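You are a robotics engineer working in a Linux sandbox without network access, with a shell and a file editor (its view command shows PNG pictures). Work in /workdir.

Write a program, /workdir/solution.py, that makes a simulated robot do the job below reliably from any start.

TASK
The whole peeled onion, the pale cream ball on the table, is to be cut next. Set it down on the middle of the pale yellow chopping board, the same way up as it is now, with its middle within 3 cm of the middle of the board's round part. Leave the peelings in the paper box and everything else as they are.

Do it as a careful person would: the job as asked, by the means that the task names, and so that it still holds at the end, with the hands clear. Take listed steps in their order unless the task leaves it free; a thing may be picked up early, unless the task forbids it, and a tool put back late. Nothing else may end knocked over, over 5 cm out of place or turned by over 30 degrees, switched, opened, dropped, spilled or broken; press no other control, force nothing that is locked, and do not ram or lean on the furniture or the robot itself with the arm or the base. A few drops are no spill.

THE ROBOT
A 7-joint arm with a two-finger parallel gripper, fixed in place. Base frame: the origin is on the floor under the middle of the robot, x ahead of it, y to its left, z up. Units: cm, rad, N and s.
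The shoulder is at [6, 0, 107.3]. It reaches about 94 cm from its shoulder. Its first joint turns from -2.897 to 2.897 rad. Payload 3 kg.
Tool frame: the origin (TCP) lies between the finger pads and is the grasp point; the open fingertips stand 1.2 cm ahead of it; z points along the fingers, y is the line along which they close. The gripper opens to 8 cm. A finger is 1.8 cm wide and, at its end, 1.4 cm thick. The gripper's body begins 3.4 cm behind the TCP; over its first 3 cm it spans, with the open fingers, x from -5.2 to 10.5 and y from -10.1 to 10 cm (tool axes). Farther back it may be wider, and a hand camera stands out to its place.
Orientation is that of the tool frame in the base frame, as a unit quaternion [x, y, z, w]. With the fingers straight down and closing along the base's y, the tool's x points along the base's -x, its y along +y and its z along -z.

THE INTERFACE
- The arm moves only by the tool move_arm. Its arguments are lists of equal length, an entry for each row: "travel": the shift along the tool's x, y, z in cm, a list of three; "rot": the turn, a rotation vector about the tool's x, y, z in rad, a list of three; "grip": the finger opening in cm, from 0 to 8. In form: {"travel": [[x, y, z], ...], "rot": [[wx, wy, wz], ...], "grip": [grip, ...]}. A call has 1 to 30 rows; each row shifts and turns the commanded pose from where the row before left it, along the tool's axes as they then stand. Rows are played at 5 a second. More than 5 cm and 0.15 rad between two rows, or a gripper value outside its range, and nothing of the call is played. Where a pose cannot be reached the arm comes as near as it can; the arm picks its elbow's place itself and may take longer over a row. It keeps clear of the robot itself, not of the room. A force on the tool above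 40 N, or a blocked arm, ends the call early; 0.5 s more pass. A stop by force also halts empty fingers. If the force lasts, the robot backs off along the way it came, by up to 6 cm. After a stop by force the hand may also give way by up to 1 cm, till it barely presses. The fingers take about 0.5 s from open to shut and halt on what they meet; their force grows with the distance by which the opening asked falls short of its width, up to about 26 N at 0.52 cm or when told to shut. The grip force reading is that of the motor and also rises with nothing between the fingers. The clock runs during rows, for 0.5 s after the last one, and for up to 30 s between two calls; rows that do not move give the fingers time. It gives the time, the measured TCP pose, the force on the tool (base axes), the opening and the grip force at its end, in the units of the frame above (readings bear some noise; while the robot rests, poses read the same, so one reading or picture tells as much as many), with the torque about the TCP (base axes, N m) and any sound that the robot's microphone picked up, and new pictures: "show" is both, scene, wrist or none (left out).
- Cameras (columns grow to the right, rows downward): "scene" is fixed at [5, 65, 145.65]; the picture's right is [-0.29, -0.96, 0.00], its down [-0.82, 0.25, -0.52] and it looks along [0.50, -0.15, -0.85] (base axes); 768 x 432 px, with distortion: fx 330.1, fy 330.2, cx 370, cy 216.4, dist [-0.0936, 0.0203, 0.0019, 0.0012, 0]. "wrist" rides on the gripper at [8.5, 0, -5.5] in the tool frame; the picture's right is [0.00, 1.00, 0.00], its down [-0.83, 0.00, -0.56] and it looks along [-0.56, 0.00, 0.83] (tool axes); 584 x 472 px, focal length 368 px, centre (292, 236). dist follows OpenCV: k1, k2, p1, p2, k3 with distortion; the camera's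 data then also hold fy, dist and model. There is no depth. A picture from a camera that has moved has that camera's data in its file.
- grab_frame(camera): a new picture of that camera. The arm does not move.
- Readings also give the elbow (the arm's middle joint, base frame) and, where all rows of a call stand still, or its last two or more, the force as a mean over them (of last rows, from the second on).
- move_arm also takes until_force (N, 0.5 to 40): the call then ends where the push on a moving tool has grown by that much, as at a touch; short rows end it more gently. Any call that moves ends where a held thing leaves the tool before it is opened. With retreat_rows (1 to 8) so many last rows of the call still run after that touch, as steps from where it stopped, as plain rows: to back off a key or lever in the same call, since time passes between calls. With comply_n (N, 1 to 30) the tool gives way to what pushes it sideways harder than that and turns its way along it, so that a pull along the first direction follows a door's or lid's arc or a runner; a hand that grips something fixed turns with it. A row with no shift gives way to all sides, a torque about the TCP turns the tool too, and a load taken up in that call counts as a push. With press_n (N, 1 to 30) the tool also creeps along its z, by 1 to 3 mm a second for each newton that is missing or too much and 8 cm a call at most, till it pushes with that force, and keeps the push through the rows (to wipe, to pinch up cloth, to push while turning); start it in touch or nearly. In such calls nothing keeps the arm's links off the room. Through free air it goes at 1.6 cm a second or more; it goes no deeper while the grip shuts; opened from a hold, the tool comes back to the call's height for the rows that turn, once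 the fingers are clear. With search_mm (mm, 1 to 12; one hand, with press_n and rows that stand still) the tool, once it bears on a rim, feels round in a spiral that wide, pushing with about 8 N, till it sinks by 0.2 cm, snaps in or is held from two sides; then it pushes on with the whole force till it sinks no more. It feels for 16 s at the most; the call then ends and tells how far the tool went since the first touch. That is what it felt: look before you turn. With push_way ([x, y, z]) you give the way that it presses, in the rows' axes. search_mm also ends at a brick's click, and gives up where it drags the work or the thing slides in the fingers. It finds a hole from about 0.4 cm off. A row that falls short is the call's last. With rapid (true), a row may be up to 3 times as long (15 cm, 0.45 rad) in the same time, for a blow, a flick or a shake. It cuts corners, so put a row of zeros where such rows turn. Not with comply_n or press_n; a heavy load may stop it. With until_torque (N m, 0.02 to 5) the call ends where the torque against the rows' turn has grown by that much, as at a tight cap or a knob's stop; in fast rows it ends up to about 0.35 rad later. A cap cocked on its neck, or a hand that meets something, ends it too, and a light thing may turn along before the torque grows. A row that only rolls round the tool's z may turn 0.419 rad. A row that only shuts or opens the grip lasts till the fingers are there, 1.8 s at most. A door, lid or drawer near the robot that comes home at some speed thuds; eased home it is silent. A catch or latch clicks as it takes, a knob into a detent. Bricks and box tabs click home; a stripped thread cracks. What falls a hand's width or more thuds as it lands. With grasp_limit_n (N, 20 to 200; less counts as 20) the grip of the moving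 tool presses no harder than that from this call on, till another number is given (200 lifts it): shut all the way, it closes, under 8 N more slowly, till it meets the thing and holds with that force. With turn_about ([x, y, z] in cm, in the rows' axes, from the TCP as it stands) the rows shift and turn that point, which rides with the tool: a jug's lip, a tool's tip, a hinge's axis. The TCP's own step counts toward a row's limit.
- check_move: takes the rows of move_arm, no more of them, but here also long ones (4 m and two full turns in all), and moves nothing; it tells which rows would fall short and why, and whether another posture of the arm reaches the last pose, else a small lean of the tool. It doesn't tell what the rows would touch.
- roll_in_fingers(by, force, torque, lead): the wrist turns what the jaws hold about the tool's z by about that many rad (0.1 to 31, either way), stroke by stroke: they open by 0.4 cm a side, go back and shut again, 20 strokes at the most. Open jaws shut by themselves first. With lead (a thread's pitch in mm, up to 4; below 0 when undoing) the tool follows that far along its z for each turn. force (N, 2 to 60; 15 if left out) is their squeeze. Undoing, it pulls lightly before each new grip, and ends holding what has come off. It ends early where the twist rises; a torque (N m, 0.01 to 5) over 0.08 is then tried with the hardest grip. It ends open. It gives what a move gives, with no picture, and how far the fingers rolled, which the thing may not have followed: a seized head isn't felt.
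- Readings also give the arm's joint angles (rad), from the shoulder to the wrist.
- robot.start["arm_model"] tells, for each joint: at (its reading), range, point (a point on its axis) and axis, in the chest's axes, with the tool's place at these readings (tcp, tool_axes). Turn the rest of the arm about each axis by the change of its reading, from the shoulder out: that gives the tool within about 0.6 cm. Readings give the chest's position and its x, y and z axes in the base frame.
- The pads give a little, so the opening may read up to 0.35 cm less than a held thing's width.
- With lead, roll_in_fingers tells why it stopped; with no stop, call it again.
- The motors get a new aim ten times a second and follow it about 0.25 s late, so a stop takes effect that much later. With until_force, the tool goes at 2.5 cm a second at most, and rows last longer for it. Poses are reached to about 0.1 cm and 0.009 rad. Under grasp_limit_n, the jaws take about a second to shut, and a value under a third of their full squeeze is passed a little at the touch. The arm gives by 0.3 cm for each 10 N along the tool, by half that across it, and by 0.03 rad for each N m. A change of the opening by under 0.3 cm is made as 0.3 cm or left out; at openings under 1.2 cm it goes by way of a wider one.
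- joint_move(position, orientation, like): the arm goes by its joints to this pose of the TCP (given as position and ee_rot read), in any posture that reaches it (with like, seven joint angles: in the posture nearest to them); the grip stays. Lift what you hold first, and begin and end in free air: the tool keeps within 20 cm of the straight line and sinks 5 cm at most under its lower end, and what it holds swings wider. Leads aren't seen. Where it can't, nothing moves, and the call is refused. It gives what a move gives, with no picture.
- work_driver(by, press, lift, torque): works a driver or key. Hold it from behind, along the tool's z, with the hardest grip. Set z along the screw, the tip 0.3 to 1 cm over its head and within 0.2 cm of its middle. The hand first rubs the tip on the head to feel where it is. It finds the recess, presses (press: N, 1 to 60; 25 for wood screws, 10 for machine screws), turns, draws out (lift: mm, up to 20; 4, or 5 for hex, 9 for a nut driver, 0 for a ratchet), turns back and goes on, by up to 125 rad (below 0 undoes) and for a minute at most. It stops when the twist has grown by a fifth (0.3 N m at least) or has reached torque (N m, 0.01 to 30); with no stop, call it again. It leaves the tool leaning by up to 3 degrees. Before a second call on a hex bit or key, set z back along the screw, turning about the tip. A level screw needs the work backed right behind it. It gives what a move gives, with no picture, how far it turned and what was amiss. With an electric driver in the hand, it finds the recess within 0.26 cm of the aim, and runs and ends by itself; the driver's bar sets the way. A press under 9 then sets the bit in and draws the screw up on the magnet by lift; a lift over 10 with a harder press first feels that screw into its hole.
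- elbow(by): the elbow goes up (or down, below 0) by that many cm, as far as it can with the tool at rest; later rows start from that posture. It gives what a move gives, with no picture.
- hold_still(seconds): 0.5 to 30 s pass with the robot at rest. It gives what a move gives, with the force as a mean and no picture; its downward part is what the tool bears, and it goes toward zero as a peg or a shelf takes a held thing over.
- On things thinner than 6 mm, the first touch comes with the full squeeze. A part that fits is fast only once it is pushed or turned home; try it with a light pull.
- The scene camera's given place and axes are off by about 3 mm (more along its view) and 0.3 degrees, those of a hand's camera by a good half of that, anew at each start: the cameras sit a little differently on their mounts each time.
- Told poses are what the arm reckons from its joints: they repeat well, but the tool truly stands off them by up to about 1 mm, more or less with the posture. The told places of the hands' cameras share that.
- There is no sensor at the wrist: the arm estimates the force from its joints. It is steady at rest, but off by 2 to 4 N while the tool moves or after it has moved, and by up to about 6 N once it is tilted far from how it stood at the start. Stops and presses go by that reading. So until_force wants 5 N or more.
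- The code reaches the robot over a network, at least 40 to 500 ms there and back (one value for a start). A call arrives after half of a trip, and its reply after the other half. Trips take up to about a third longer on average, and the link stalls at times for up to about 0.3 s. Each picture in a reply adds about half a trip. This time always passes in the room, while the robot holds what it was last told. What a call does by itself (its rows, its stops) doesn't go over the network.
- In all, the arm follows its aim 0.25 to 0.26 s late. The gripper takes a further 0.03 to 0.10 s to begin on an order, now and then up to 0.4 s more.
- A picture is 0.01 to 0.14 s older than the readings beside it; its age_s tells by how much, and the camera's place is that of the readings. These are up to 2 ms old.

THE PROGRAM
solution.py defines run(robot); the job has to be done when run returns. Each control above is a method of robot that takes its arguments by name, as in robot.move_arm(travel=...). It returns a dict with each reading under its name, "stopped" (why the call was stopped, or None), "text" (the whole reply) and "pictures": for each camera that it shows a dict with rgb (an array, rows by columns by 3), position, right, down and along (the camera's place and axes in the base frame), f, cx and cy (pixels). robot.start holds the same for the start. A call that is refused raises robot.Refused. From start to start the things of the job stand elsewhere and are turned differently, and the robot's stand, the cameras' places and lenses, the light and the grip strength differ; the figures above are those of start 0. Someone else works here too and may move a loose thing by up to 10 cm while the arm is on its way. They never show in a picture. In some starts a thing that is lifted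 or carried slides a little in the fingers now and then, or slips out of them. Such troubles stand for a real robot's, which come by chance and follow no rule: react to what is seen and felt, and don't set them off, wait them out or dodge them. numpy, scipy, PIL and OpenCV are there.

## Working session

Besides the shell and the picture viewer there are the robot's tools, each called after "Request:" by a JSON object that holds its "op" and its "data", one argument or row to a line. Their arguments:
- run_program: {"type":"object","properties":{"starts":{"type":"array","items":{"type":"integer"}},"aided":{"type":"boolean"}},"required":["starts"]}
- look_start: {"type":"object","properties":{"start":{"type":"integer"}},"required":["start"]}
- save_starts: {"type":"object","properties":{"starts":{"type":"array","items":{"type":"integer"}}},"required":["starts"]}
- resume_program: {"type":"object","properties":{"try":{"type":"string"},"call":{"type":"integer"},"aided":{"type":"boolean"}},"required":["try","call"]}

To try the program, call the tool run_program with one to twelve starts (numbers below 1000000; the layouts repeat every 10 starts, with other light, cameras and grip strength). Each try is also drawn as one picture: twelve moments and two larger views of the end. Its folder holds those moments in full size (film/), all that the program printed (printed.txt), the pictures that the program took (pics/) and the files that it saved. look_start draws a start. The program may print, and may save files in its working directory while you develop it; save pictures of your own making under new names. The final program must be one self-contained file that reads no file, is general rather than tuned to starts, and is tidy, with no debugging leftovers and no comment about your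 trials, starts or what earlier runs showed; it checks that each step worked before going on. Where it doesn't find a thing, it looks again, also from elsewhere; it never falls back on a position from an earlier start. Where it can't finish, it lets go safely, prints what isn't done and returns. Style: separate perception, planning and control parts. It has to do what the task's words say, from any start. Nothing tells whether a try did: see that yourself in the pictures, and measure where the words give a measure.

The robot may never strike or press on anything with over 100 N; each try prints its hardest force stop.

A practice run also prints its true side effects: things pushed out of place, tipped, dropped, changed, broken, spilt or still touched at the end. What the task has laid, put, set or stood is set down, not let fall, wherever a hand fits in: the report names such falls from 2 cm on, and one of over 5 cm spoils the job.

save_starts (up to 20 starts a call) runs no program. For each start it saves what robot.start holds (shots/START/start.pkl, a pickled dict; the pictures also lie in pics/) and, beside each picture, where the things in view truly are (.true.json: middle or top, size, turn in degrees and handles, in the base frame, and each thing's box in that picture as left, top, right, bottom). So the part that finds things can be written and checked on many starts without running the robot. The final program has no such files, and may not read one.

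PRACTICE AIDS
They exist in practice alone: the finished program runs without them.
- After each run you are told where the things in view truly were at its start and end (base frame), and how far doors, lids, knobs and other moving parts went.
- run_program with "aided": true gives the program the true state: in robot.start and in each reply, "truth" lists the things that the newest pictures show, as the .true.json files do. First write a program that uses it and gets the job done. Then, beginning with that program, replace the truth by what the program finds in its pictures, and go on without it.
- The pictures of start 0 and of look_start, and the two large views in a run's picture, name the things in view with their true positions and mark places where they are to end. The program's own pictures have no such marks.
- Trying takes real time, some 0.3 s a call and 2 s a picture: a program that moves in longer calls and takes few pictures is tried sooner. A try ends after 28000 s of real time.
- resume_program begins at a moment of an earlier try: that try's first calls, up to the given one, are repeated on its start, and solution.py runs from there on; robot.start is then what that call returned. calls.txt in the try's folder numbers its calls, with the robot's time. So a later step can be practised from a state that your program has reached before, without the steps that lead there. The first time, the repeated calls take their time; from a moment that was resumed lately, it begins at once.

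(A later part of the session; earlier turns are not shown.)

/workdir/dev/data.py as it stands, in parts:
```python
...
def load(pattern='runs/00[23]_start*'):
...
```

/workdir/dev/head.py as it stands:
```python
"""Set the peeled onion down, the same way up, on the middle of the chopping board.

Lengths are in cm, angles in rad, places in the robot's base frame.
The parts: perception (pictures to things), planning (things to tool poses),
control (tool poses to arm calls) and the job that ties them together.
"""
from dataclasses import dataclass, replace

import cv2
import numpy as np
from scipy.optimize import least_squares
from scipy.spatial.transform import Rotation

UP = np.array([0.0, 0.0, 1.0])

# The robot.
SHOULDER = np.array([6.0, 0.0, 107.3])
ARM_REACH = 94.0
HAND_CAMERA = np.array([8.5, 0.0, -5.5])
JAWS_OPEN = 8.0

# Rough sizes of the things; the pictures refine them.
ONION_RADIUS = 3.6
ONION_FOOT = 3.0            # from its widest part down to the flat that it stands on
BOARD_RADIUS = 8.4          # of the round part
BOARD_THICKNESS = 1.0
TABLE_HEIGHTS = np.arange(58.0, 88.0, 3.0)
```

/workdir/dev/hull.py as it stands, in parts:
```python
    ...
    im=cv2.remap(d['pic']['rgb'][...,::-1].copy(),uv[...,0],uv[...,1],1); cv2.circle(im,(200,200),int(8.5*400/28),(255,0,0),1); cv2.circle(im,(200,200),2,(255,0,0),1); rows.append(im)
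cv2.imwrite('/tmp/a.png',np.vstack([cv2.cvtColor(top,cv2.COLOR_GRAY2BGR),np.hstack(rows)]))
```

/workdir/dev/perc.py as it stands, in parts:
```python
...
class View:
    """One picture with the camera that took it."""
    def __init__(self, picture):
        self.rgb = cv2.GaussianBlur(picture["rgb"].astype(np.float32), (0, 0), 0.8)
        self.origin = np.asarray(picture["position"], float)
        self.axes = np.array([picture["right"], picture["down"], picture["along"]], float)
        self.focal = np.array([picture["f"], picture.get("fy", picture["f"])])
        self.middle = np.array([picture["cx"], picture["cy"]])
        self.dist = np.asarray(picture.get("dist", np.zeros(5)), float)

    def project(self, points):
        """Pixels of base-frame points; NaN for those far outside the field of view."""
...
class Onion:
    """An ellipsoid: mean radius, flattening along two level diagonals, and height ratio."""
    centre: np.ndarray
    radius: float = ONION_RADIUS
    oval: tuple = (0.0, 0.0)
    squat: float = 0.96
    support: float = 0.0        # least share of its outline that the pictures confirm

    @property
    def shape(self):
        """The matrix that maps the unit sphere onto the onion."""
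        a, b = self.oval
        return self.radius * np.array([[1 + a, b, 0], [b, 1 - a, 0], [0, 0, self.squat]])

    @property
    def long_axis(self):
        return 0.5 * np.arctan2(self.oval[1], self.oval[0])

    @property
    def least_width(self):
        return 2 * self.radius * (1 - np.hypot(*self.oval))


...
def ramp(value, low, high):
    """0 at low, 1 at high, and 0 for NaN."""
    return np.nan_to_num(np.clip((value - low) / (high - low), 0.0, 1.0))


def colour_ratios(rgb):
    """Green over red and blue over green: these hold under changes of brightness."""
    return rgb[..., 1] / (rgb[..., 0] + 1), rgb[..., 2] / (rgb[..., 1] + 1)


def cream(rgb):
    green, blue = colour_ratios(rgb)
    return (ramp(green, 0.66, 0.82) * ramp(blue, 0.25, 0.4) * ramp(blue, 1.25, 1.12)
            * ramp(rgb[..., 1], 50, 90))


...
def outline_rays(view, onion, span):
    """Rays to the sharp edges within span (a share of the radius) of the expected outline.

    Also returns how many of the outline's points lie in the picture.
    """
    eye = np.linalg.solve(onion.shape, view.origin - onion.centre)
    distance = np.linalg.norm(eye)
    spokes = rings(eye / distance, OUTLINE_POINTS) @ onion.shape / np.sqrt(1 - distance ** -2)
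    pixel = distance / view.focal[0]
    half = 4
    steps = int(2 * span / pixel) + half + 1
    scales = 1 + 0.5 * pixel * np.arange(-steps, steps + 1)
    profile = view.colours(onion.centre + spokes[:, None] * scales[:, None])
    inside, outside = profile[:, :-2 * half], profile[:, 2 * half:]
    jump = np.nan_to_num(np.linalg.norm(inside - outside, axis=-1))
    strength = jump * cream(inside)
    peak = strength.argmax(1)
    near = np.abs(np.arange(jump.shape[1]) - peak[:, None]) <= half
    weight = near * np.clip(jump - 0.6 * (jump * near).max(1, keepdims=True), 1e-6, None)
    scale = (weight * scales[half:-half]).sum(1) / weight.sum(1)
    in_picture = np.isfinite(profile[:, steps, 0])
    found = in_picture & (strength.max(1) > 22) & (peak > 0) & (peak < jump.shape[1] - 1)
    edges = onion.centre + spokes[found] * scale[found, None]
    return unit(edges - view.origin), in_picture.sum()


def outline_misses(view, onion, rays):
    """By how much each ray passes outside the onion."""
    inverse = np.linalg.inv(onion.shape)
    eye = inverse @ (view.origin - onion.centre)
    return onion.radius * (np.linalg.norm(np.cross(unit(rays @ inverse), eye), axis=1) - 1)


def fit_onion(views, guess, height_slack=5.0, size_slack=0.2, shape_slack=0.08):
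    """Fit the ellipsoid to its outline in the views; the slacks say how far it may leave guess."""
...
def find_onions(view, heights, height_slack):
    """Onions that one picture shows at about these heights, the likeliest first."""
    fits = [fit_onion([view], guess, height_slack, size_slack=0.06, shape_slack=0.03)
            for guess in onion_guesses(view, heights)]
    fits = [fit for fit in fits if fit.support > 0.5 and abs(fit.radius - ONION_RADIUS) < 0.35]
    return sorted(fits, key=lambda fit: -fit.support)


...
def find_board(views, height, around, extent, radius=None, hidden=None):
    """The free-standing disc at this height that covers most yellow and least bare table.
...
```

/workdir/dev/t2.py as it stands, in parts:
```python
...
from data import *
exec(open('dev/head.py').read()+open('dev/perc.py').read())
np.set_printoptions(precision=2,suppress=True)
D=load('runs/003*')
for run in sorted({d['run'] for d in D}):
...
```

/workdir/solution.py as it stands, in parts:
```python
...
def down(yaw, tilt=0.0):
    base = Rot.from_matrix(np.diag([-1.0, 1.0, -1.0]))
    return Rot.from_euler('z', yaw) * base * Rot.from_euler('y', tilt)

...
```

```bash
cd /workdir; cat > dev/t3.py <<'EOF'
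import sys,time; sys.path.insert(0,'dev')
from data import *
exec(open('dev/head.py').read()+open('dev/perc.py').read())
np.set_printoptions(precision=2,suppress=True)
D=load('runs/003*'); ims=[]
def draw(d,o,v):
    im=d['pic']['rgb'][...,::-1].copy()
    rays,_=outline_rays(v,o,0.08); ok=np.abs(outline_misses(v,o,rays))<0.17
    for p,k in zip(v.project(v.origin+rays*10),ok): cv2.circle(im,tuple(np.round(p).astype(int)),1,(255,0,0) if k else (0,0,0),-1)
    c=v.project(np.array(d['on']['centre'])); r=int(5.2*368/np.linalg.norm(v.origin-o.centre))
    im=cv2.resize(cv2.getRectSubPix(im,(2*r,2*r),tuple(c)),(200,200),interpolation=cv2.INTER_AREA); cv2.putText(im,'%.2f'%o.support,(2,12),0,.5,(0,0,0)); return im
rows={}
for run in sorted({d['run'] for d in D})[:8]:
    R=[d for d in D if d['run']==run and d['cam']=='wrist']
    g=lambda t:[d for d in R if d['tag']==t][-1]
    for t in ('hover','down','up','f2'):
        d=g(t); v=View(d['pic']); y=np.radians(d['on']['yaw']+15)
        o=fit_onion([v],Onion(np.array(d['on']['centre'])+[.2,.2,.2],3.66,(0.033*np.cos(2*y),0.033*np.sin(2*y))),0.05,0.02,0.005)
        rows.setdefault(t,[]).append(draw(d,o,v))
cv2.imwrite('/tmp/a.png',np.vstack([np.hstack(r) for r in rows.values()]))
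# finger symmetry
for run in sorted({d['run'] for d in D}):
    R=[d for d in D if d['run']==run and d['cam']=='wrist']
    g=lambda t:[d for d in R if d['tag']==t][-1]
    def off(tags):
        E=[]
        for t in tags:
            v=View(g(t)['pic']); a=np.log(v.rgb[330:440]+20)
            E.append(np.linalg.norm(cv2.Sobel(a,cv2.CV_32F,1,0),axis=-1))
        e=np.minimum(np.min(E,0),1.5); L=e[:,50:170]; M=e[:,::-1]
        sc=cv2.matchTemplate(M[:,20:200].copy(),L.copy(),cv2.TM_CCOEFF_NORMED)[0]
        return (30-np.argmax(sc))/2,sc.max()
    d=g('hover'); v=View(d['pic']); y=np.radians(d['on']['yaw']+15)
    o=fit_onion([v],Onion(np.array(d['on']['centre'])+[.2,.2,.2],3.66,(0.033*np.cos(2*y),0.033*np.sin(2*y))),0.05,0.02,0.005)
    e=o.centre-d['on']['centre']
    print(run,'mid px %.1f (%.2f)'%off(['v1','v2','hover']),'single %.1f (%.2f)'%off(['hover']),'-> cm %.2f'%(off(['v1','v2','hover'])[0]*9.8/368),' err right %.2f'%(e@v.axes[0]), 'fwd %.2f'%(e@np.cross(v.axes[0],UP)))
EOF
python3 dev/t3.py
```

```text
003_start1 mid px -4.0 (0.74) single -4.0 (0.66) -> cm -0.11  err right -0.07 fwd -0.15
003_start13 mid px 1.5 (0.81) single 1.5 (0.58) -> cm 0.04  err right 0.13 fwd -0.26
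003_start18 mid px 6.5 (0.72) single 6.5 (0.66) -> cm 0.17  err right 0.19 fwd -0.08
003_start2 mid px -2.0 (0.81) single -2.0 (0.79) -> cm -0.05  err right -0.15 fwd -0.00
003_start3 mid px 2.0 (0.75) single 2.0 (0.57) -> cm 0.05  err right 0.08 fwd 0.15
003_start5 mid px 2.5 (0.87) single 2.5 (0.78) -> cm 0.07  err right 0.14 fwd -0.58
003_start6 mid px -3.0 (0.81) single -3.0 (0.57) -> cm -0.08  err right -0.12 fwd -0.21
003_start7 mid px -1.0 (0.88) single -1.0 (0.77) -> cm -0.03  err right -0.12 fwd -0.14
003_start8 mid px -2.5 (0.76) single -2.5 (0.60) -> cm -0.07  err right -0.04 fwd -0.01
003_start9 mid px 3.5 (0.72) single 3.5 (0.73) -> cm 0.09  err right -0.07 fwd -0.21
```

View /tmp/a.png

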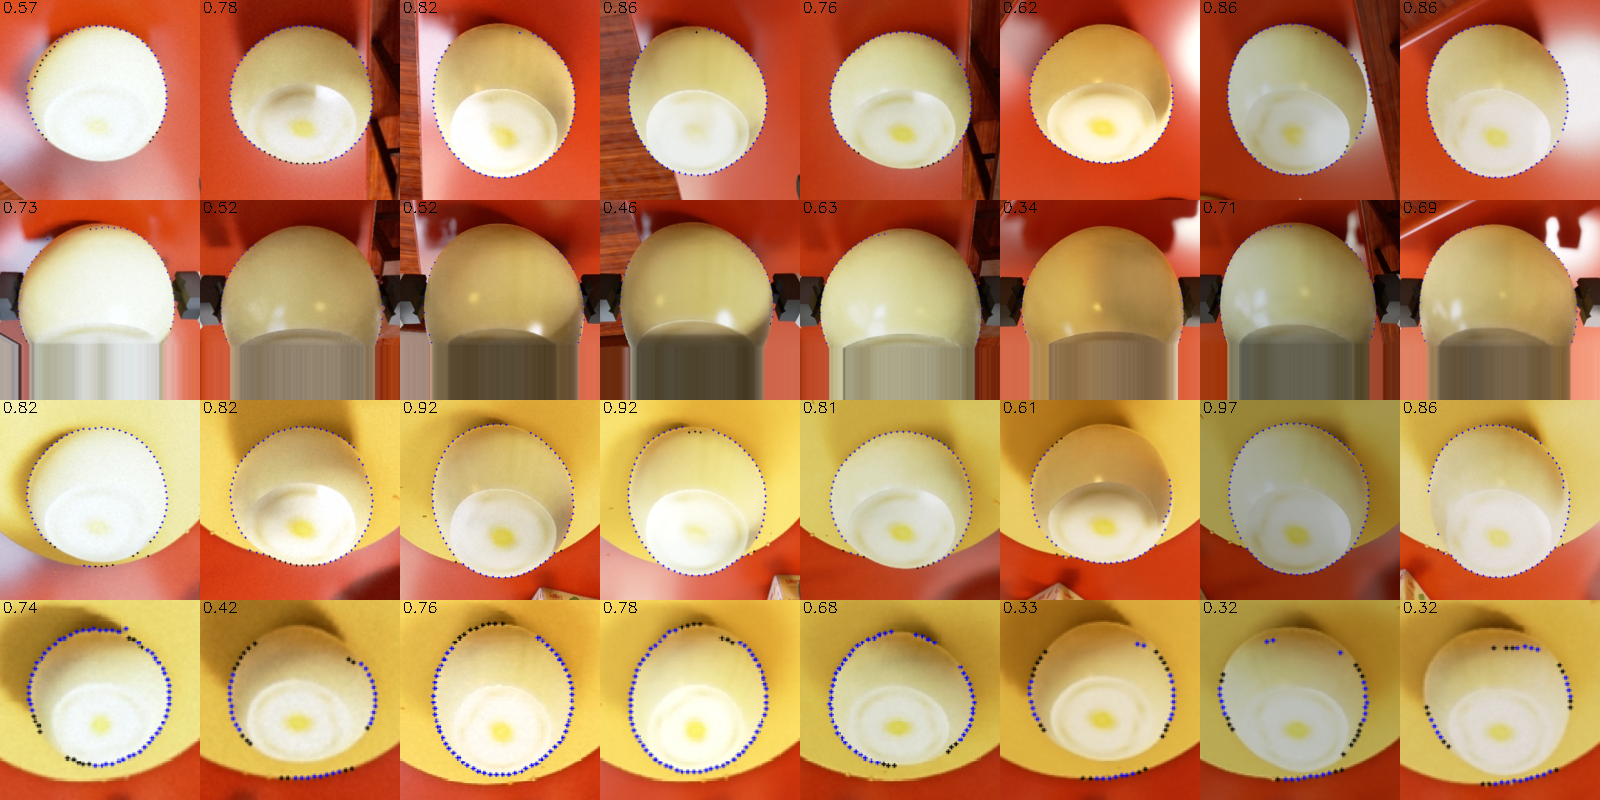

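```bash
cd /workdir; python3 - <<'EOF'
import re,glob,numpy as np
A=[];B=[]
for f in glob.glob('runs/003*/printed.txt'):
    if 'start9' in f or 'start1/' in f: continue
    cum=None
    for l in open(f):
        m=re.match(r'(\w+) (None|\[.*?\]) (\[.*?\]) (\w+)',l)
        if not m: continue
        meas=np.array(eval(m[3]))
        if m[1]=='start': cum=meas.copy()
        elif m[1]=='set': break
        elif m[2]!='None':
            t=np.array([float(x) for x in m[2][1:-1].split()]); cum=cum+t-prev
            A.append(meas-t);B.append(meas-cum)
        prev=meas
print('vs target',np.std(A,0),'vs accumulated command',np.std(B,0))
EOF
python3 - <<'EOF'
s=open('/workdir/dev/perc.py').read()
s=s.replace('''    strength = jump * cream(inside)
    peak = strength.argmax(1)
''','''    crest = (jump > 16) & (jump >= np.roll(jump, 1, 1)) & (jump >= np.roll(jump, -1, 1))
    crest[:, [0, -1]] = False
    closeness = np.exp(-((scales[half:-half] - 1) / span) ** 2)
    strength = crest * jump / (jump + 40) * closeness * ramp(colour_ratios(inside)[0], 0.52, 0.7)
    peak = strength.argmax(1)
''')
s=s.replace("found = in_picture & (strength.max(1) > 22) & (peak > 0) & (peak < jump.shape[1] - 1)","found = in_picture & (strength.max(1) > 0.1)")
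open('/workdir/dev/perc.py','w').write(s)
EOF
python3 dev/t3.py | cut -d' ' -f1,9-; python3 dev/t1.py | python3 -c "
import sys,re
for l in sys.stdin: print(l.split()[0][6:], re.findall(r\"', ([\d.]+)\)\",l), l.split(\"'\")[1],end='; ')"
```

```text
vs target [0.05203257 0.04132055 0.05158596] vs accumulated command [0.06034606 0.04536865 0.0782678 ]
003_start1 -> cm -0.11  err right -0.10 fwd -0.18
003_start13 -> cm 0.04  err right 0.13 fwd -0.28
003_start18 -> cm 0.17  err right 0.19 fwd -0.07
003_start2 -> cm -0.05  err right -0.14 fwd 0.01
003_start3 -> cm 0.05  err right 0.08 fwd 0.14
003_start5 -> cm 0.07  err right 0.13 fwd -0.40
003_start6 -> cm -0.08  err right -0.14 fwd -0.20
003_start7 -> cm -0.03  err right -0.12 fwd -0.14
003_start8 -> cm -0.07  err right -0.05 fwd -0.04
003_start9 -> cm 0.09  err right -0.07 fwd -0.19
0 ['0.99', '0.64', '0.57'] [ 1.12  0.27 -1.74]; 1 ['0.94', '0.65', '0.6', '0.57', '0.56'] [ 2.71  1.54 -4.63]; 2 ['1.0', '0.62', '0.53'] [-0.03 -0.14  0.83]; 3 ['1.0', '0.57', '0.57', '0.57', '0.54'] [-0.31 -0.44 -0.2 ]; 4 ['1.0', '0.57', '0.53'] [-0.1   0.44  1.37]; 5 ['1.0', '0.58', '0.54'] [0.16 0.78 1.51]; 6 ['1.0', '0.57', '0.53'] [0.51 0.26 0.82]; 7 ['1.0', '0.62', '0.53'] [ 0.32 -0.    0.67]; 8 ['1.0', '0.65'] [-0.26  0.33  0.61]; 9 ['1.0', '0.54', '0.54', '0.53', '0.51'] [0.57 0.13 0.29]; 10 ['1.0', '0.57', '0.57', '0.57', '0.51'] [ 0.48  0.2  -1.16]; 11 ['1.0', '0.65', '0.65'] [0.04 0.13 1.01]; 12 ['1.0', '0.68', '0.54'] [-0.   -0.06  0.71]; 13 ['1.0', '0.6', '0.54'] [0.29 0.35 0.19]; 14 ['1.0', '0.71', '0.65', '0.64'] [-0.05  0.23 -0.1 ]; 15 ['1.0', '0.6', '0.51', '0.51'] [-0.02  0.03  1.21]; 16 ['1.0', '0.53'] [0.01 0.39 1.38]; 17 ['1.0', '0.62', '0.57', '0.51'] [0.32 0.08 1.14]; 18 ['1.0', '0.67', '0.6'] [ 0.21 -0.25  0.18]; 19 ['0.9',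 '0.6', '0.53'] [ 0.84 -0.03  0.39]; 
```

View /tmp/a.png

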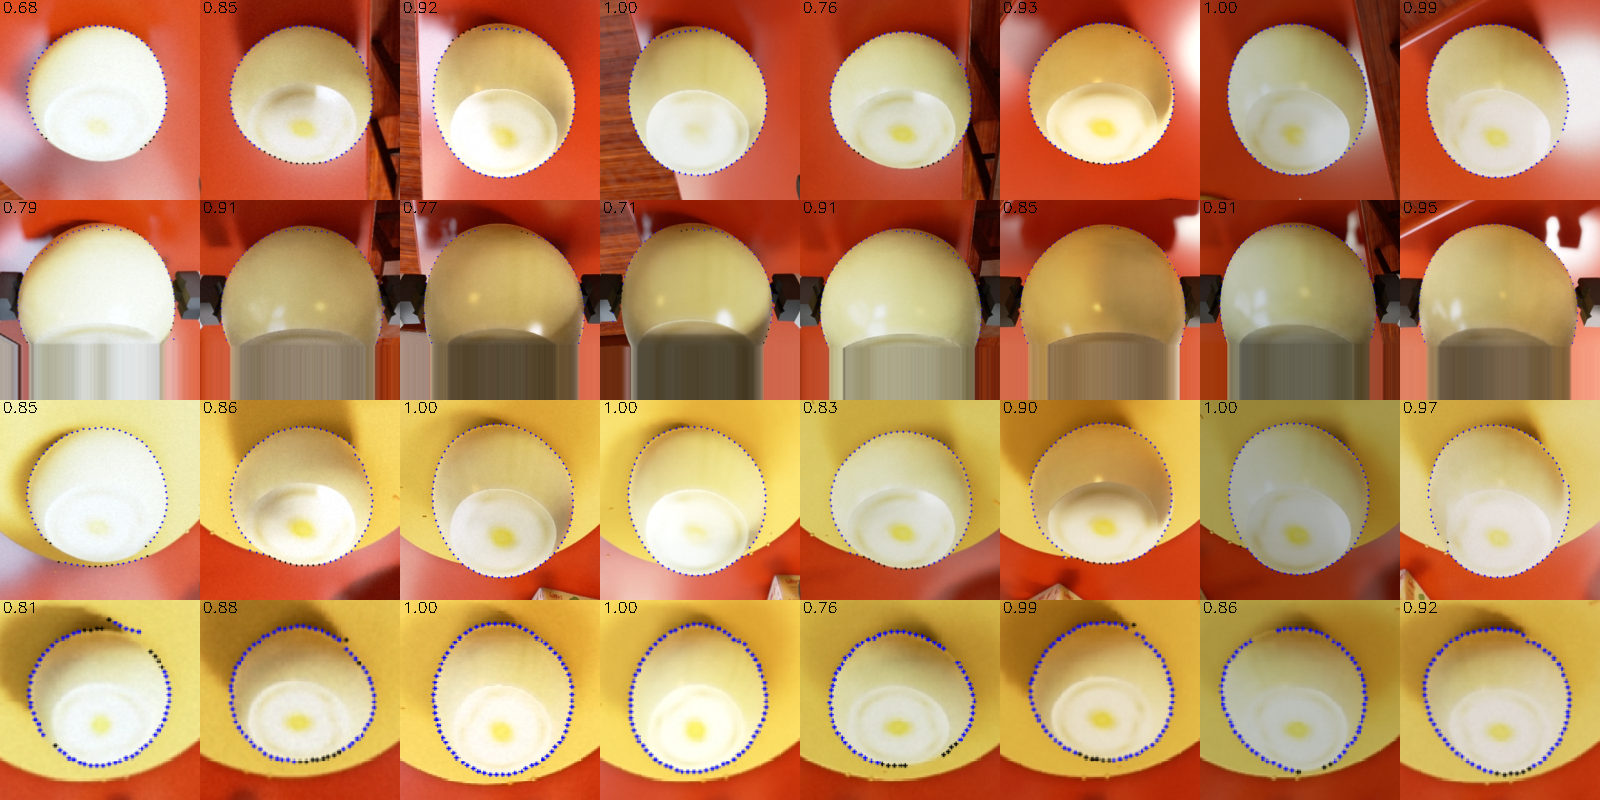

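```bash
cd /workdir; python3 - <<'EOF'
s=open('dev/perc.py').read()
s=s.replace("ramp(colour_ratios(inside)[0], 0.52, 0.7)","ramp(colour_ratios(inside)[0], 0.48, 0.64)")
s+='''def camera_side_error(view):
    """How far the hand camera sits right of its told place, from the open fingers' symmetry."""
    rows, width, slide = slice(330, 440), 120, 30
    slope = cv2.Sobel(np.log(view.rgb[rows] + 20), cv2.CV_32F, 1, 0)
    edges = np.minimum(np.linalg.norm(slope, axis=-1), 1.5)
    left = edges[:, 50:50 + width].copy()
    mirrored = edges[:, ::-1][:, 50 - slide:50 + width + slide].copy()
    match = cv2.matchTemplate(mirrored, left, cv2.TM_CCOEFF_NORMED)[0]
    if match.max() < 0.4:
        return None
    pixels = (np.argmax(match) - slide) / 2
    return pixels * np.linalg.norm(HAND_CAMERA) / view.focal[0]


'''
open('dev/perc.py','w').write(s)
EOF
cat > dev/rest.py <<'EOF'
# ------------------------------------------------------------------ planning

WRIST_BEHIND = 20.7         # from the TCP back along the tool to the wrist
WRIST_ASIDE = 8.8           # and from the tool's axis in toward the arm
WRIST_REACH = 69.5          # from the shoulder, with the elbow still a little bent
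MID_TURN = 0.8              # the heading, from straight outward, that centres the last joint
MOST_LEAN = 0.35            # more would bring the gripper's body down to the table
LOOK_PITCH = 0.3            # brings the spot right under the hand camera into its picture
HOVER = 6.0
CARRY_CLEARANCE = 1.4


@dataclass
class Pose:
    """The TCP's place, the heading that the hand camera faces, and a tilt from straight down."""
    position: np.ndarray
    heading: float
    tilt: np.ndarray

    @property
    def rotation(self):
        return Rotation.from_rotvec(self.tilt) * Rotation.from_euler("yz", [np.pi, self.heading])

    @property
    def pointing(self):
        return self.rotation.apply(UP)

    def at(self, position):
        return replace(self, position=np.asarray(position, float))

    def shifted(self, shift):
        return self.at(self.position + shift)

    def toward(self, other, share):
        return Pose(self.position + share * (other.position - self.position),
                    self.heading + share * (other.heading - self.heading),
                    self.tilt + share * (other.tilt - self.tilt))


def level(heading):
    return np.array([np.cos(heading), np.sin(heading), 0.0])


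def bearing(place):
    return np.arctan2(place[1] - SHOULDER[1], place[0] - SHOULDER[0])


def level_gap(one, other):
    return np.linalg.norm((one - other)[:2])


def nearest_angle(angle, wanted, period):
    return angle + period * np.round((wanted - angle) / period)


def overreach(pose):
    """By how much the pose lies beyond the arm's easy reach."""
    hand = pose.position - WRIST_BEHIND * pose.pointing - SHOULDER
    along = hand @ pose.pointing
    across = np.linalg.norm(hand - along * pose.pointing) - WRIST_ASIDE
    return np.hypot(along, across) - WRIST_REACH


def drawn_in(pose):
    """The pose, shifted toward the robot as far as it takes to reach it."""
    while overreach(pose) > 0 and level_gap(pose.position, SHOULDER) > 40:
        pose = pose.shifted(-0.5 * level(bearing(pose.position)))
    return pose


def look_poses(target, distance, slants, first_turn=0):
    """Poses of one orientation from which the hand camera sees target at these slants."""
    turns = np.roll([MID_TURN, 2 * MID_TURN, 3 * MID_TURN], -first_turn)
    choices = []
    for turn in turns:
        heading = bearing(target) + turn
        hand = Pose(target, heading, LOOK_PITCH * np.cross(UP, level(heading)))
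        eyes = [target + distance * (np.cos(slant) * UP - np.sin(slant) * level(heading))
                for slant in slants]
        choices.append([hand.at(eye - hand.rotation.apply(HAND_CAMERA)) for eye in eyes])
    poses = min(choices, key=lambda choice: max(overreach(choice[0]), 0.0))
    return [drawn_in(pose) for pose in poses]


def search_poses(around):
    """High views of the table round a place."""
    outward = level(bearing(around))
    aside = np.cross(UP, outward)
    spots = [around + shift for shift in (0.0, -15 * outward, 22 * aside, -22 * aside)]
    return [look_poses(spot, 36.0, [0.3], turn)[0] for turn in (0, 1) for spot in spots]


def plan_grasp(onion, goal):
    """Jaws across the onion's narrow way, leaning just enough to reach both it and goal.

    The hand keeps this orientation all the way, and so does the onion.
    """
    middle = (bearing(onion.centre) + bearing(goal)) / 2
    heading = nearest_angle(onion.long_axis, middle + MID_TURN, np.pi)
    farthest = max(onion.centre, goal, key=lambda place: level_gap(place, SHOULDER))
    for lean in np.linspace(0.0, MOST_LEAN, 15):
        hand = Pose(onion.centre, heading, lean * np.cross(level(bearing(farthest)), UP))
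        if max(overreach(hand), overreach(hand.at(goal))) <= 0:
            break
    return hand.shifted(-(0.1 + 1.5 * lean) * hand.pointing)


# ------------------------------------------------------------------- control

class Setback(Exception):
    """A step did not work out; the job looks again and goes on from what it sees."""


class Arm:
    """Moves, grips and pictures, in the base frame."""

    ROWS_PER_SECOND = 5
    MOST_ROWS = 30
    TURN_PER_ROW = 0.13

    def __init__(self, robot):
        self.robot = robot
        self.state = robot.start
        self.grip = JAWS_OPEN
        self.side_errors = []

    @property
    def pose(self):
        position = np.array(self.state["position"], float)
        rotation = Rotation.from_quat(self.state["ee_rot"])
        tilt = Rotation.align_vectors([rotation.apply(UP)], [-UP])[0]
        facing = (tilt.inv() * rotation).apply([-1.0, 0.0, 0.0])
        heading = nearest_angle(np.arctan2(facing[1], facing[0]),
                                bearing(position) - self.state["joint angles"][6], 2 * np.pi)
        return Pose(position, heading, tilt.as_rotvec())

    @property
    def holding(self):
        """Whether something keeps the jaws from the opening that they were told."""
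        return self.state["opening"] > self.grip + 0.3

    def _play(self, travel, rot, **options):
        try:
            self.state = self.robot.move_arm(travel=travel, rot=rot,
                                             grip=[self.grip] * len(travel), **options)
        except self.robot.Refused as refusal:
            raise Setback(f"a move was refused ({refusal})") from refusal
        return self.state["stopped"]

    def _follow(self, goal, speed, ease, **options):
        """Go straight to goal; returns why the arm stopped on the way, if it did."""
        start = self.pose
        turn = abs(goal.heading - start.heading) + np.linalg.norm(goal.tilt - start.tilt)
        length = np.linalg.norm(goal.position - start.position)
        count = int(max(length * self.ROWS_PER_SECOND / speed, turn / self.TURN_PER_ROW)) + 1
        steps = np.convolve(np.ones(count), np.ones(3 if ease else 1))
        path = [start] + [start.toward(goal, share) for share in np.cumsum(steps) / steps.sum()]
        travel = [a.rotation.inv().apply(b.position - a.position).tolist()
                  for a, b in zip(path, path[1:])]
        rot = [(a.rotation.inv() * b.rotation).as_rotvec().tolist()
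               for a, b in zip(path, path[1:])]
        for first in range(0, len(travel), self.MOST_ROWS):
            rows = slice(first, first + self.MOST_ROWS)
            stopped = self._play(travel[rows], rot[rows], **options)
            if stopped:
                return stopped
        return None

    def move(self, goal, speed=16.0, tolerance=0.5):
        """A move through free air, which has to arrive."""
        for _ in range(2):
            stopped = self._follow(goal, speed, ease=True)
            if stopped:
                raise Setback(f"the arm {stopped}")
            if np.linalg.norm(self.pose.position - goal.position) <= tolerance:
                return
        raise Setback("the arm fell short of a pose")

    def feel(self, goal, force=6.0):
        """A slow move that ends at a touch; tells whether it did."""
        return bool(self._follow(goal, 2.5, ease=False, until_force=force))

    def set_grip(self, opening):
        self.grip = float(opening)
        still = [[0.0, 0.0, 0.0]] * 3
        self._play(still, still)

    def look(self, camera="wrist"):
        view = View(self.robot.grab_frame(camera=camera)["pictures"][camera])
        if camera == "wrist":
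            error = camera_side_error(view) if self.grip == JAWS_OPEN else None
            if error is not None:
                self.side_errors.append(error)
            if self.side_errors:
                view.origin = view.origin + np.median(self.side_errors) * view.axes[0]
        return view


# ----------------------------------------------------------------------- job

class Job:
    """Look, pick, carry and set down, until a look shows the onion in its place."""

    ROUNDS = 8
    CLOSE_ENOUGH = 1.5
    LOOK_DISTANCE = 23.0

    def __init__(self, robot):
        self.arm = Arm(robot)
        self.table = None           # height of the table top, once measured
        self.first_seen = None      # the onion as it stood at first
        self.onion = None           # and as it was last seen
        self.board = None
        self.picked_at = None
        self.setbacks = 0

    def do(self):
        """Returns what is left undone, or None."""
        undone = "the onion was not seen on the middle of the board"
        for rounds_left in reversed(range(self.ROUNDS + 1)):
            try:
                self.locate_onion()
                self.locate_board()
                offset = level_gap(self.onion.centre, self.board.centre)
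                if offset <= self.CLOSE_ENOUGH:
                    print(f"The onion is {offset:.1f} cm from the board's middle.")
                    return None if self.is_upright() else "the onion is not the same way up"
                if rounds_left:
                    self.pick()
                    self.carry()
                    self.set_down(self.board.centre[2])
            except Setback as setback:
                print(f"Setback: {setback}.")
                self.setbacks += 1
                self.let_go()
        return undone

    # Looking.

    def go_look(self, pose):
        self.rise()
        self.arm.move(pose, tolerance=3.0)
        return self.arm.look()

    def rise(self):
        """Draw the open hand back until it is clear of what stands on the table."""
        if self.table is not None:
            pose = self.arm.pose
            missing = self.table + 2 * ONION_FOOT + HOVER - pose.position[2]
            if missing > 1.0:
                self.arm.move(pose.shifted(-missing * pose.pointing), speed=8.0, tolerance=2.0)

    def onion_heights(self):
        if self.table is None:
            return TABLE_HEIGHTS + ONION_FOOT, 5.0
        return [self.table + ONION_FOOT + BOARD_THICKNESS / 2], 0.5

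    def sightings(self):
        """Places where the onion may be, from an ever wider search."""
        if self.onion is not None:
            yield self.onion
        scene = self.arm.look("scene")
        yield from self.likely_onions(scene)
        if self.onion is not None:
            around = self.onion.centre
        else:
            drop = scene.origin[2] - TABLE_HEIGHTS.mean() - ONION_FOOT
            around = scene.origin + scene.axes[2] * drop / max(-scene.axes[2, 2], 0.5)
            reach = np.clip(level_gap(around, SHOULDER), 55.0, 70.0)
            around = np.r_[(SHOULDER + reach * level(bearing(around)))[:2], scene.origin[2] - drop]
        for pose in search_poses(around):
            yield from self.likely_onions(self.go_look(pose))
            yield from self.likely_onions(self.arm.look("scene"))

    def likely_onions(self, view):
        return [onion for onion in find_onions(view, *self.onion_heights())
                if onion.support > 0.74][:2]

    def locate_onion(self):
        for sighting in self.sightings():
            onion = self.measure_onion(sighting)
            if onion is not None:
                self.onion = onion
                if self.table is None:
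                    self.first_seen = onion
                    self.table = onion.centre[2] - ONION_FOOT
                return
        raise Setback("the onion is not to be seen")

    def measure_onion(self, sighting):
        """Its outline from straight above and its height from a second, slanted view."""
        for _ in range(3):
            above, aslant = look_poses(sighting.centre, self.LOOK_DISTANCE, [0.0, 0.5],
                                       self.setbacks)
            top_view = self.go_look(above)
            heights = sighting.centre[2] + np.array([-2.5, 0.0, 2.5])
            found = find_onions(top_view, heights, 2.0)
            if not found or found[0].support < 0.7:
                return None
            sighting = found[0]
            if level_gap(sighting.centre, top_view.origin) > 3.0:
                continue
            side_view = self.go_look(aslant)
            solid = fit_onion([top_view, side_view], sighting)
            onion = fit_onion([top_view], solid, height_slack=0.001)
            if solid.support > 0.5 and onion.support > 0.7 and self.fits_table(onion):
                return onion
        return None

    def fits_table(self, onion):
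        if abs(onion.radius - ONION_RADIUS) > 0.4:
            return False
        return self.table is None or -1.0 < onion.centre[2] - ONION_FOOT - self.table < 2.5

    def is_upright(self):
        """On its side the onion would look narrower from above than it did at first."""
        def slimness(onion):
            return onion.least_width / onion.radius

        return slimness(self.onion) > 0.96 * slimness(self.first_seen)

    def locate_board(self):
        height = self.table + BOARD_THICKNESS
        middle = np.r_[self.onion.centre[:2], height]
        wider = iter(search_poses(middle))
        rough = self.board or find_board([self.arm.look(), self.arm.look("scene")],
                                         height, middle, 55.0)
        for _ in range(8):
            if rough is not None and rough.seen > 0.2:
                pose = look_poses(rough.centre, 31.0, [0.25], self.setbacks)[0]
                views = [self.go_look(pose)]
                board = find_board(views, height, rough.centre, 28.0)
                if board and board.seen > 0.5 and level_gap(board.centre, rough.centre) < 4.0:
                    self.board = board
                    return
                rough = board
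            else:
                views = [self.go_look(next(wider)), self.arm.look("scene")]
                rough = find_board(views, height, middle, 55.0)
        raise Setback("the board is not to be seen")

    def follow_onion(self, guess, height_slack=0.001):
        """The known onion, fitted afresh to a picture from close by."""
        return fit_onion([self.arm.look()], guess, height_slack, size_slack=0.02,
                         shape_slack=0.003)

    # Handling.

    def pick(self):
        arm, onion = self.arm, self.onion
        if onion.least_width > JAWS_OPEN - 0.3:
            raise Setback("the onion looks too wide for the jaws")
        grasp = plan_grasp(onion, self.board.centre + ONION_FOOT * UP)
        grasp = self.line_up(grasp)
        arm.feel(grasp)
        if np.linalg.norm(arm.pose.position - grasp.position) > 0.6:
            raise Setback("the fingers did not get round the onion")
        between = self.follow_onion(self.onion)
        if between.support < 0.4 or level_gap(between.centre, self.onion.centre) > 1.0:
            raise Setback("the onion is not between the fingers")
        arm.set_grip(onion.least_width - 1.2)
        self.picked_at = arm.pose
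        if not arm.holding:
            raise Setback("the jaws closed on nothing")

    def line_up(self, grasp):
        """Hover over the onion until two looks in a row show it at rest between the jaws."""
        closing = grasp.rotation.apply([0.0, 1.0, 0.0]) * [1.0, 1.0, 0.0]
        before = None
        for _ in range(4):
            self.arm.move(grasp.shifted(-HOVER * grasp.pointing), speed=12.0, tolerance=0.3)
            seen = self.follow_onion(self.onion)
            if seen.support < 0.55 or level_gap(seen.centre, self.onion.centre) > 0.9:
                raise Setback("the onion is no longer where it was")
            if before is not None and level_gap(seen.centre, before.centre) < 0.15:
                return grasp
            shift = closing * ((seen.centre - self.onion.centre) @ closing)
            self.onion = replace(self.onion, centre=self.onion.centre + shift)
            grasp, before = grasp.shifted(shift), seen
        raise Setback("the onion does not come to rest")

    def carry(self):
        """Lift the onion just clear of the board and bring it over the middle, in short legs."""
        arm = self.arm
        hold = self.onion.centre - self.picked_at.position
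        first_look = self.follow_onion(self.onion, height_slack=1.0).centre - arm.pose.position
        sag = 0.0
        height = self.board.centre[2] + ONION_FOOT + CARRY_CLEARANCE
        target = np.r_[self.onion.centre[:2], height]
        for _ in range(10):
            self.carry_leg(self.picked_at.at(target - hold + sag * UP), hold)
            seen = self.follow_onion(replace(self.onion, centre=arm.pose.position + first_look
                                             - sag * UP), height_slack=1.0)
            if seen.support > 0.5:
                sag = np.clip((arm.pose.position + first_look - seen.centre)[2], 0.0, 1.5)
            if level_gap(target, self.board.centre) < 0.1 and self.board_is_below():
                return
            way = (self.board.centre - target) * [1.0, 1.0, 0.0]
            target = target + way / np.ceil(np.linalg.norm(way) / 12.0)
        raise Setback("the board does not stay in place")

    def carry_leg(self, goal, hold):
        try:
            self.arm.move(goal, speed=5.0, tolerance=1.0)
        except Setback:
            if self.arm.holding:
                raise
        finally:
            below = (self.arm.pose.position + hold)[:2]
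            self.onion = replace(self.onion, centre=np.r_[below, self.onion.centre[2]])
        if not self.arm.holding:
            raise Setback("the onion slipped out of the fingers")

    def board_is_below(self):
        """Check the board's place past the held onion, and take note if it has changed."""
        held = replace(self.onion, centre=self.arm.pose.position)
        board = find_board([self.arm.look(), self.arm.look("scene")], self.board.centre[2],
                           self.board.centre, 28.0, self.board.radius, hidden=held)
        if board is None or board.seen < 0.15:
            raise Setback("the board is no longer where it was")
        if level_gap(board.centre, self.board.centre) < 1.2:
            return True
        self.board = board
        return False

    def set_down(self, surface):
        """Lower the onion until the surface bears it, and only then open the jaws."""
        arm = self.arm
        start = arm.pose
        standing = surface + ONION_FOOT
        lowest = start.at(np.r_[start.position[:2], standing - 1.5])
        touched = False
        for _ in range(3):
            before = arm.pose.position[2]
            touched = arm.feel(lowest)
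            now = arm.pose.position[2]
            if not arm.holding or not touched or now < standing + 0.9 or before - now < 0.3:
                break
        if arm.holding and not touched:
            raise Setback("the onion did not touch down")
        self.onion = replace(self.onion, centre=np.r_[arm.pose.position[:2], standing])
        arm.set_grip(JAWS_OPEN)
        self.rise()

    def let_go(self):
        """Put a held onion back where it came from, open the hand and draw it clear."""
        arm = self.arm
        try:
            if arm.holding:
                above = np.r_[self.picked_at.position[:2], arm.pose.position[2]]
                arm.move(self.picked_at.at(above), speed=5.0, tolerance=1.0)
                self.set_down(self.table)
        except Setback as setback:
            print(f"Setback: {setback}.")
        try:
            if arm.holding:
                arm.feel(arm.pose.shifted(-5.0 * UP))
            if arm.grip < JAWS_OPEN:
                arm.set_grip(JAWS_OPEN)
            self.rise()
        except Setback as setback:
            print(f"Setback: {setback}.")


def run(robot):
    undone = Job(robot).do()
    print(f"Not done: {undone}." if undone else "Done.")
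EOF
cat > dev/trace.py <<'EOF'


# ---- development tracing
import pickle as _pk
_run = run
def run(robot):
    np.set_printoptions(precision=2, suppress=True)
    out = open('trace.txt', 'w'); log = []
    def tr(l):
        T = l.get('truth') or []
        return [(t.get('centre', t.get('top')), t.get('yaw'), t.get('tilt')) for t in T if t['name'] == 'peeled onion' or 'top' in t]
    play = Arm._play
    def _play(self, travel, rot, **o):
        r = play(self, travel, rot, **o); l = self.state
        print('  move', len(travel), l['time_s'], l['position'], 'h%.2f t%.2f' % (self.pose.heading, np.linalg.norm(self.pose.tilt)), l['ft_force'], l['opening'], l['grasp_force'], (r or '')[:70], tr(l), file=out, flush=True)
        return r
    Arm._play = _play
    def wrap(cls, name, show):
        f = getattr(cls, name)
        def g(self, *a, **k):
            r = f(self, *a, **k); print(name, show(self, r), file=out, flush=True); return r
        setattr(cls, name, g)
    so = lambda o: o and '%s r%.2f w%.2f ax%.0f sup%.2f' % (o.centre, o.radius, o.least_width, np.degrees(o.long_axis), o.support)
    wrap(Job, 'measure_onion', lambda s, r: so(r))
    wrap(Job, 'follow_onion', lambda s, r: '%s rel %s side %.2f' % (so(r), r.centre - s.arm.pose.position, np.median(s.arm.side_errors or [9])))
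    wrap(Job, 'locate_board', lambda s, r: s.board)
    wrap(Job, 'board_is_below', lambda s, r: (r, s.board))
    wrap(Job, 'let_go', lambda s, r: '')
    _run(robot)
EOF
cat > dev/build.sh <<'EOF'
cd /workdir; cat dev/head.py dev/perc.py dev/rest.py > solution.py; for f in "$@"; do cat dev/$f.py >> solution.py; done; python3 -c "import solution"
EOF
sh dev/build.sh trace
```

```text
(no output)
```

Request:
{"op": "run_program", "data": {
  "starts": [1,9,4],
  "aided": true
}}

```text
start 1: the program ran to its end; ended at 58 s after 34 calls; force stops 0; side effects: none; picture: runs/004_start1/film.png
truly, at the start (base frame, cm): peeled onion middle [35.9, 61.0, 74.9], turned -152.0 degrees; bamboo chopping board top [16.5, 70.0, 73.0], turned -135.0 degrees
truly, at the end (base frame, cm): peeled onion middle [16.7, 69.8, 75.9], turned -153.0 degrees; bamboo chopping board middle [16.4, 68.5, 72.5], turned -109.0 degrees; carrot peeling middle [20.7, 83.8, 74.3], turned -134.0 degrees; carrot peeling middle [21.8, 84.0, 74.6], turned -131.0 degrees; onion skin middle [22.8, 85.8, 74.4], turned -135.0 degrees; onion skin middle [25.3, 86.1, 75.1], turned -139.0 degrees; outer onion layer middle [19.8, 87.3, 75.1], turned -135.0 degrees; onion skin middle [18.3, 88.3, 73.7], turned -135.0 degrees; folded paper box middle [23.8, 89.4, 74.0], turned -146.0 degrees; onion end middle [29.0, 89.7, 72.6], turned -115.0 degrees; curry plate middle [-6.4, 79.2, 74.2], turned -135.0 degrees; onion end middle [26.2, 94.2, 73.2], turned 65.0 degrees; spoon middle [7.1, 95.5, 72.9], turned -130.0 degrees; garlic skin middle [43.0, 88.5, 72.6], turned -125.0 degrees; garlic clove in its skin middle [44.0, 87.8, 72.7], turned -125.0 degrees; block of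 curry roux middle [50.2, 87.2, 73.3], turned -135.0 degrees
truly, parts that move: upper handle of the garlic press turns from 0 (shut) to 125 (open) degrees: -0 at the start, -0 to -0 on the way, -0 at the end
The onion is 0.4 cm from the board's middle.
Done.

start 9: the program ran to its end; ended at 107 s after 73 calls; force stops 0; side effects: none; picture: runs/004_start9/film.png
truly, at the start (base frame, cm): peeled onion middle [31.0, 61.2, 74.9], turned 94.0 degrees; bamboo chopping board top [20.0, 80.6, 73.0], turned -135.0 degrees
truly, at the end (base frame, cm): peeled onion middle [20.3, 81.2, 75.9], turned 103.0 degrees; bamboo chopping board middle [20.0, 79.2, 72.5], turned -109.0 degrees; carrot peeling middle [24.2, 94.5, 74.3], turned -134.0 degrees; carrot peeling middle [25.3, 94.6, 74.6], turned -131.0 degrees; onion skin middle [28.8, 96.7, 75.1], turned -139.0 degrees; onion skin middle [26.3, 96.4, 74.4], turned -135.0 degrees; outer onion layer middle [23.4, 97.9, 75.1], turned -135.0 degrees; onion skin middle [21.8, 98.9, 73.7], turned -135.0 degrees; folded paper box middle [27.3, 100.0, 74.0], turned -146.0 degrees; curry plate middle [-2.8, 89.8, 74.2], turned -135.0 degrees; spoon middle [10.6, 106.1, 72.9], turned -130.0 degrees
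Setback: the onion slipped out of the fingers.
Setback: the onion slipped out of the fingers.
The onion is 1.0 cm from the board's middle.
Done.

start 4: the program ran to its end; ended at 54 s after 36 calls; force stops 0; side effects: none; picture: runs/004_start4/film.png
truly, at the start (base frame, cm): peeled onion middle [26.9, 49.0, 74.9], turned -160.0 degrees; bamboo chopping board top [20.0, 73.5, 73.0], turned -135.0 degrees; bamboo chopping board middle [19.9, 72.1, 72.5], turned -109.0 degrees
truly, at the end (base frame, cm): peeled onion middle [20.8, 72.7, 75.9], turned -163.0 degrees; bamboo chopping board middle [19.9, 72.1, 72.5], turned -109.0 degrees; carrot peeling middle [24.2, 87.4, 74.3], turned -134.0 degrees; carrot peeling middle [25.3, 87.5, 74.6], turned -131.0 degrees; onion skin middle [28.8, 89.6, 75.1], turned -139.0 degrees; onion skin middle [26.3, 89.4, 74.4], turned -135.0 degrees; outer onion layer middle [23.4, 90.8, 75.1], turned -135.0 degrees; onion skin middle [21.8, 91.9, 73.7], turned -135.0 degrees; folded paper box middle [27.3, 92.9, 74.0], turned -146.0 degrees; onion end middle [32.5, 93.3, 72.6], turned -115.0 degrees; curry plate middle [-2.8, 82.7, 74.2], turned -135.0 degrees; onion end middle [29.7, 97.7, 73.2], turned 65.0 degrees; spoon middle [10.6, 99.0, 72.9], turned -130.0 degrees; garlic skin middle [37.7, 102.0, 72.6], turned -55.0 degrees; garlic clove in its skin middle [38.7, 102.7, 72.7], turned -55.0 degrees; small black dish middle [47.0, 99.4, 73.0], turned -135.0 degrees
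truly, parts that move: upper handle of the garlic press turns from 0 (shut) to 125 (open) degrees: -0 at the start, -0 to -0 on the way, -0 at the end
The onion is 0.8 cm from the board's middle.
Done.
```

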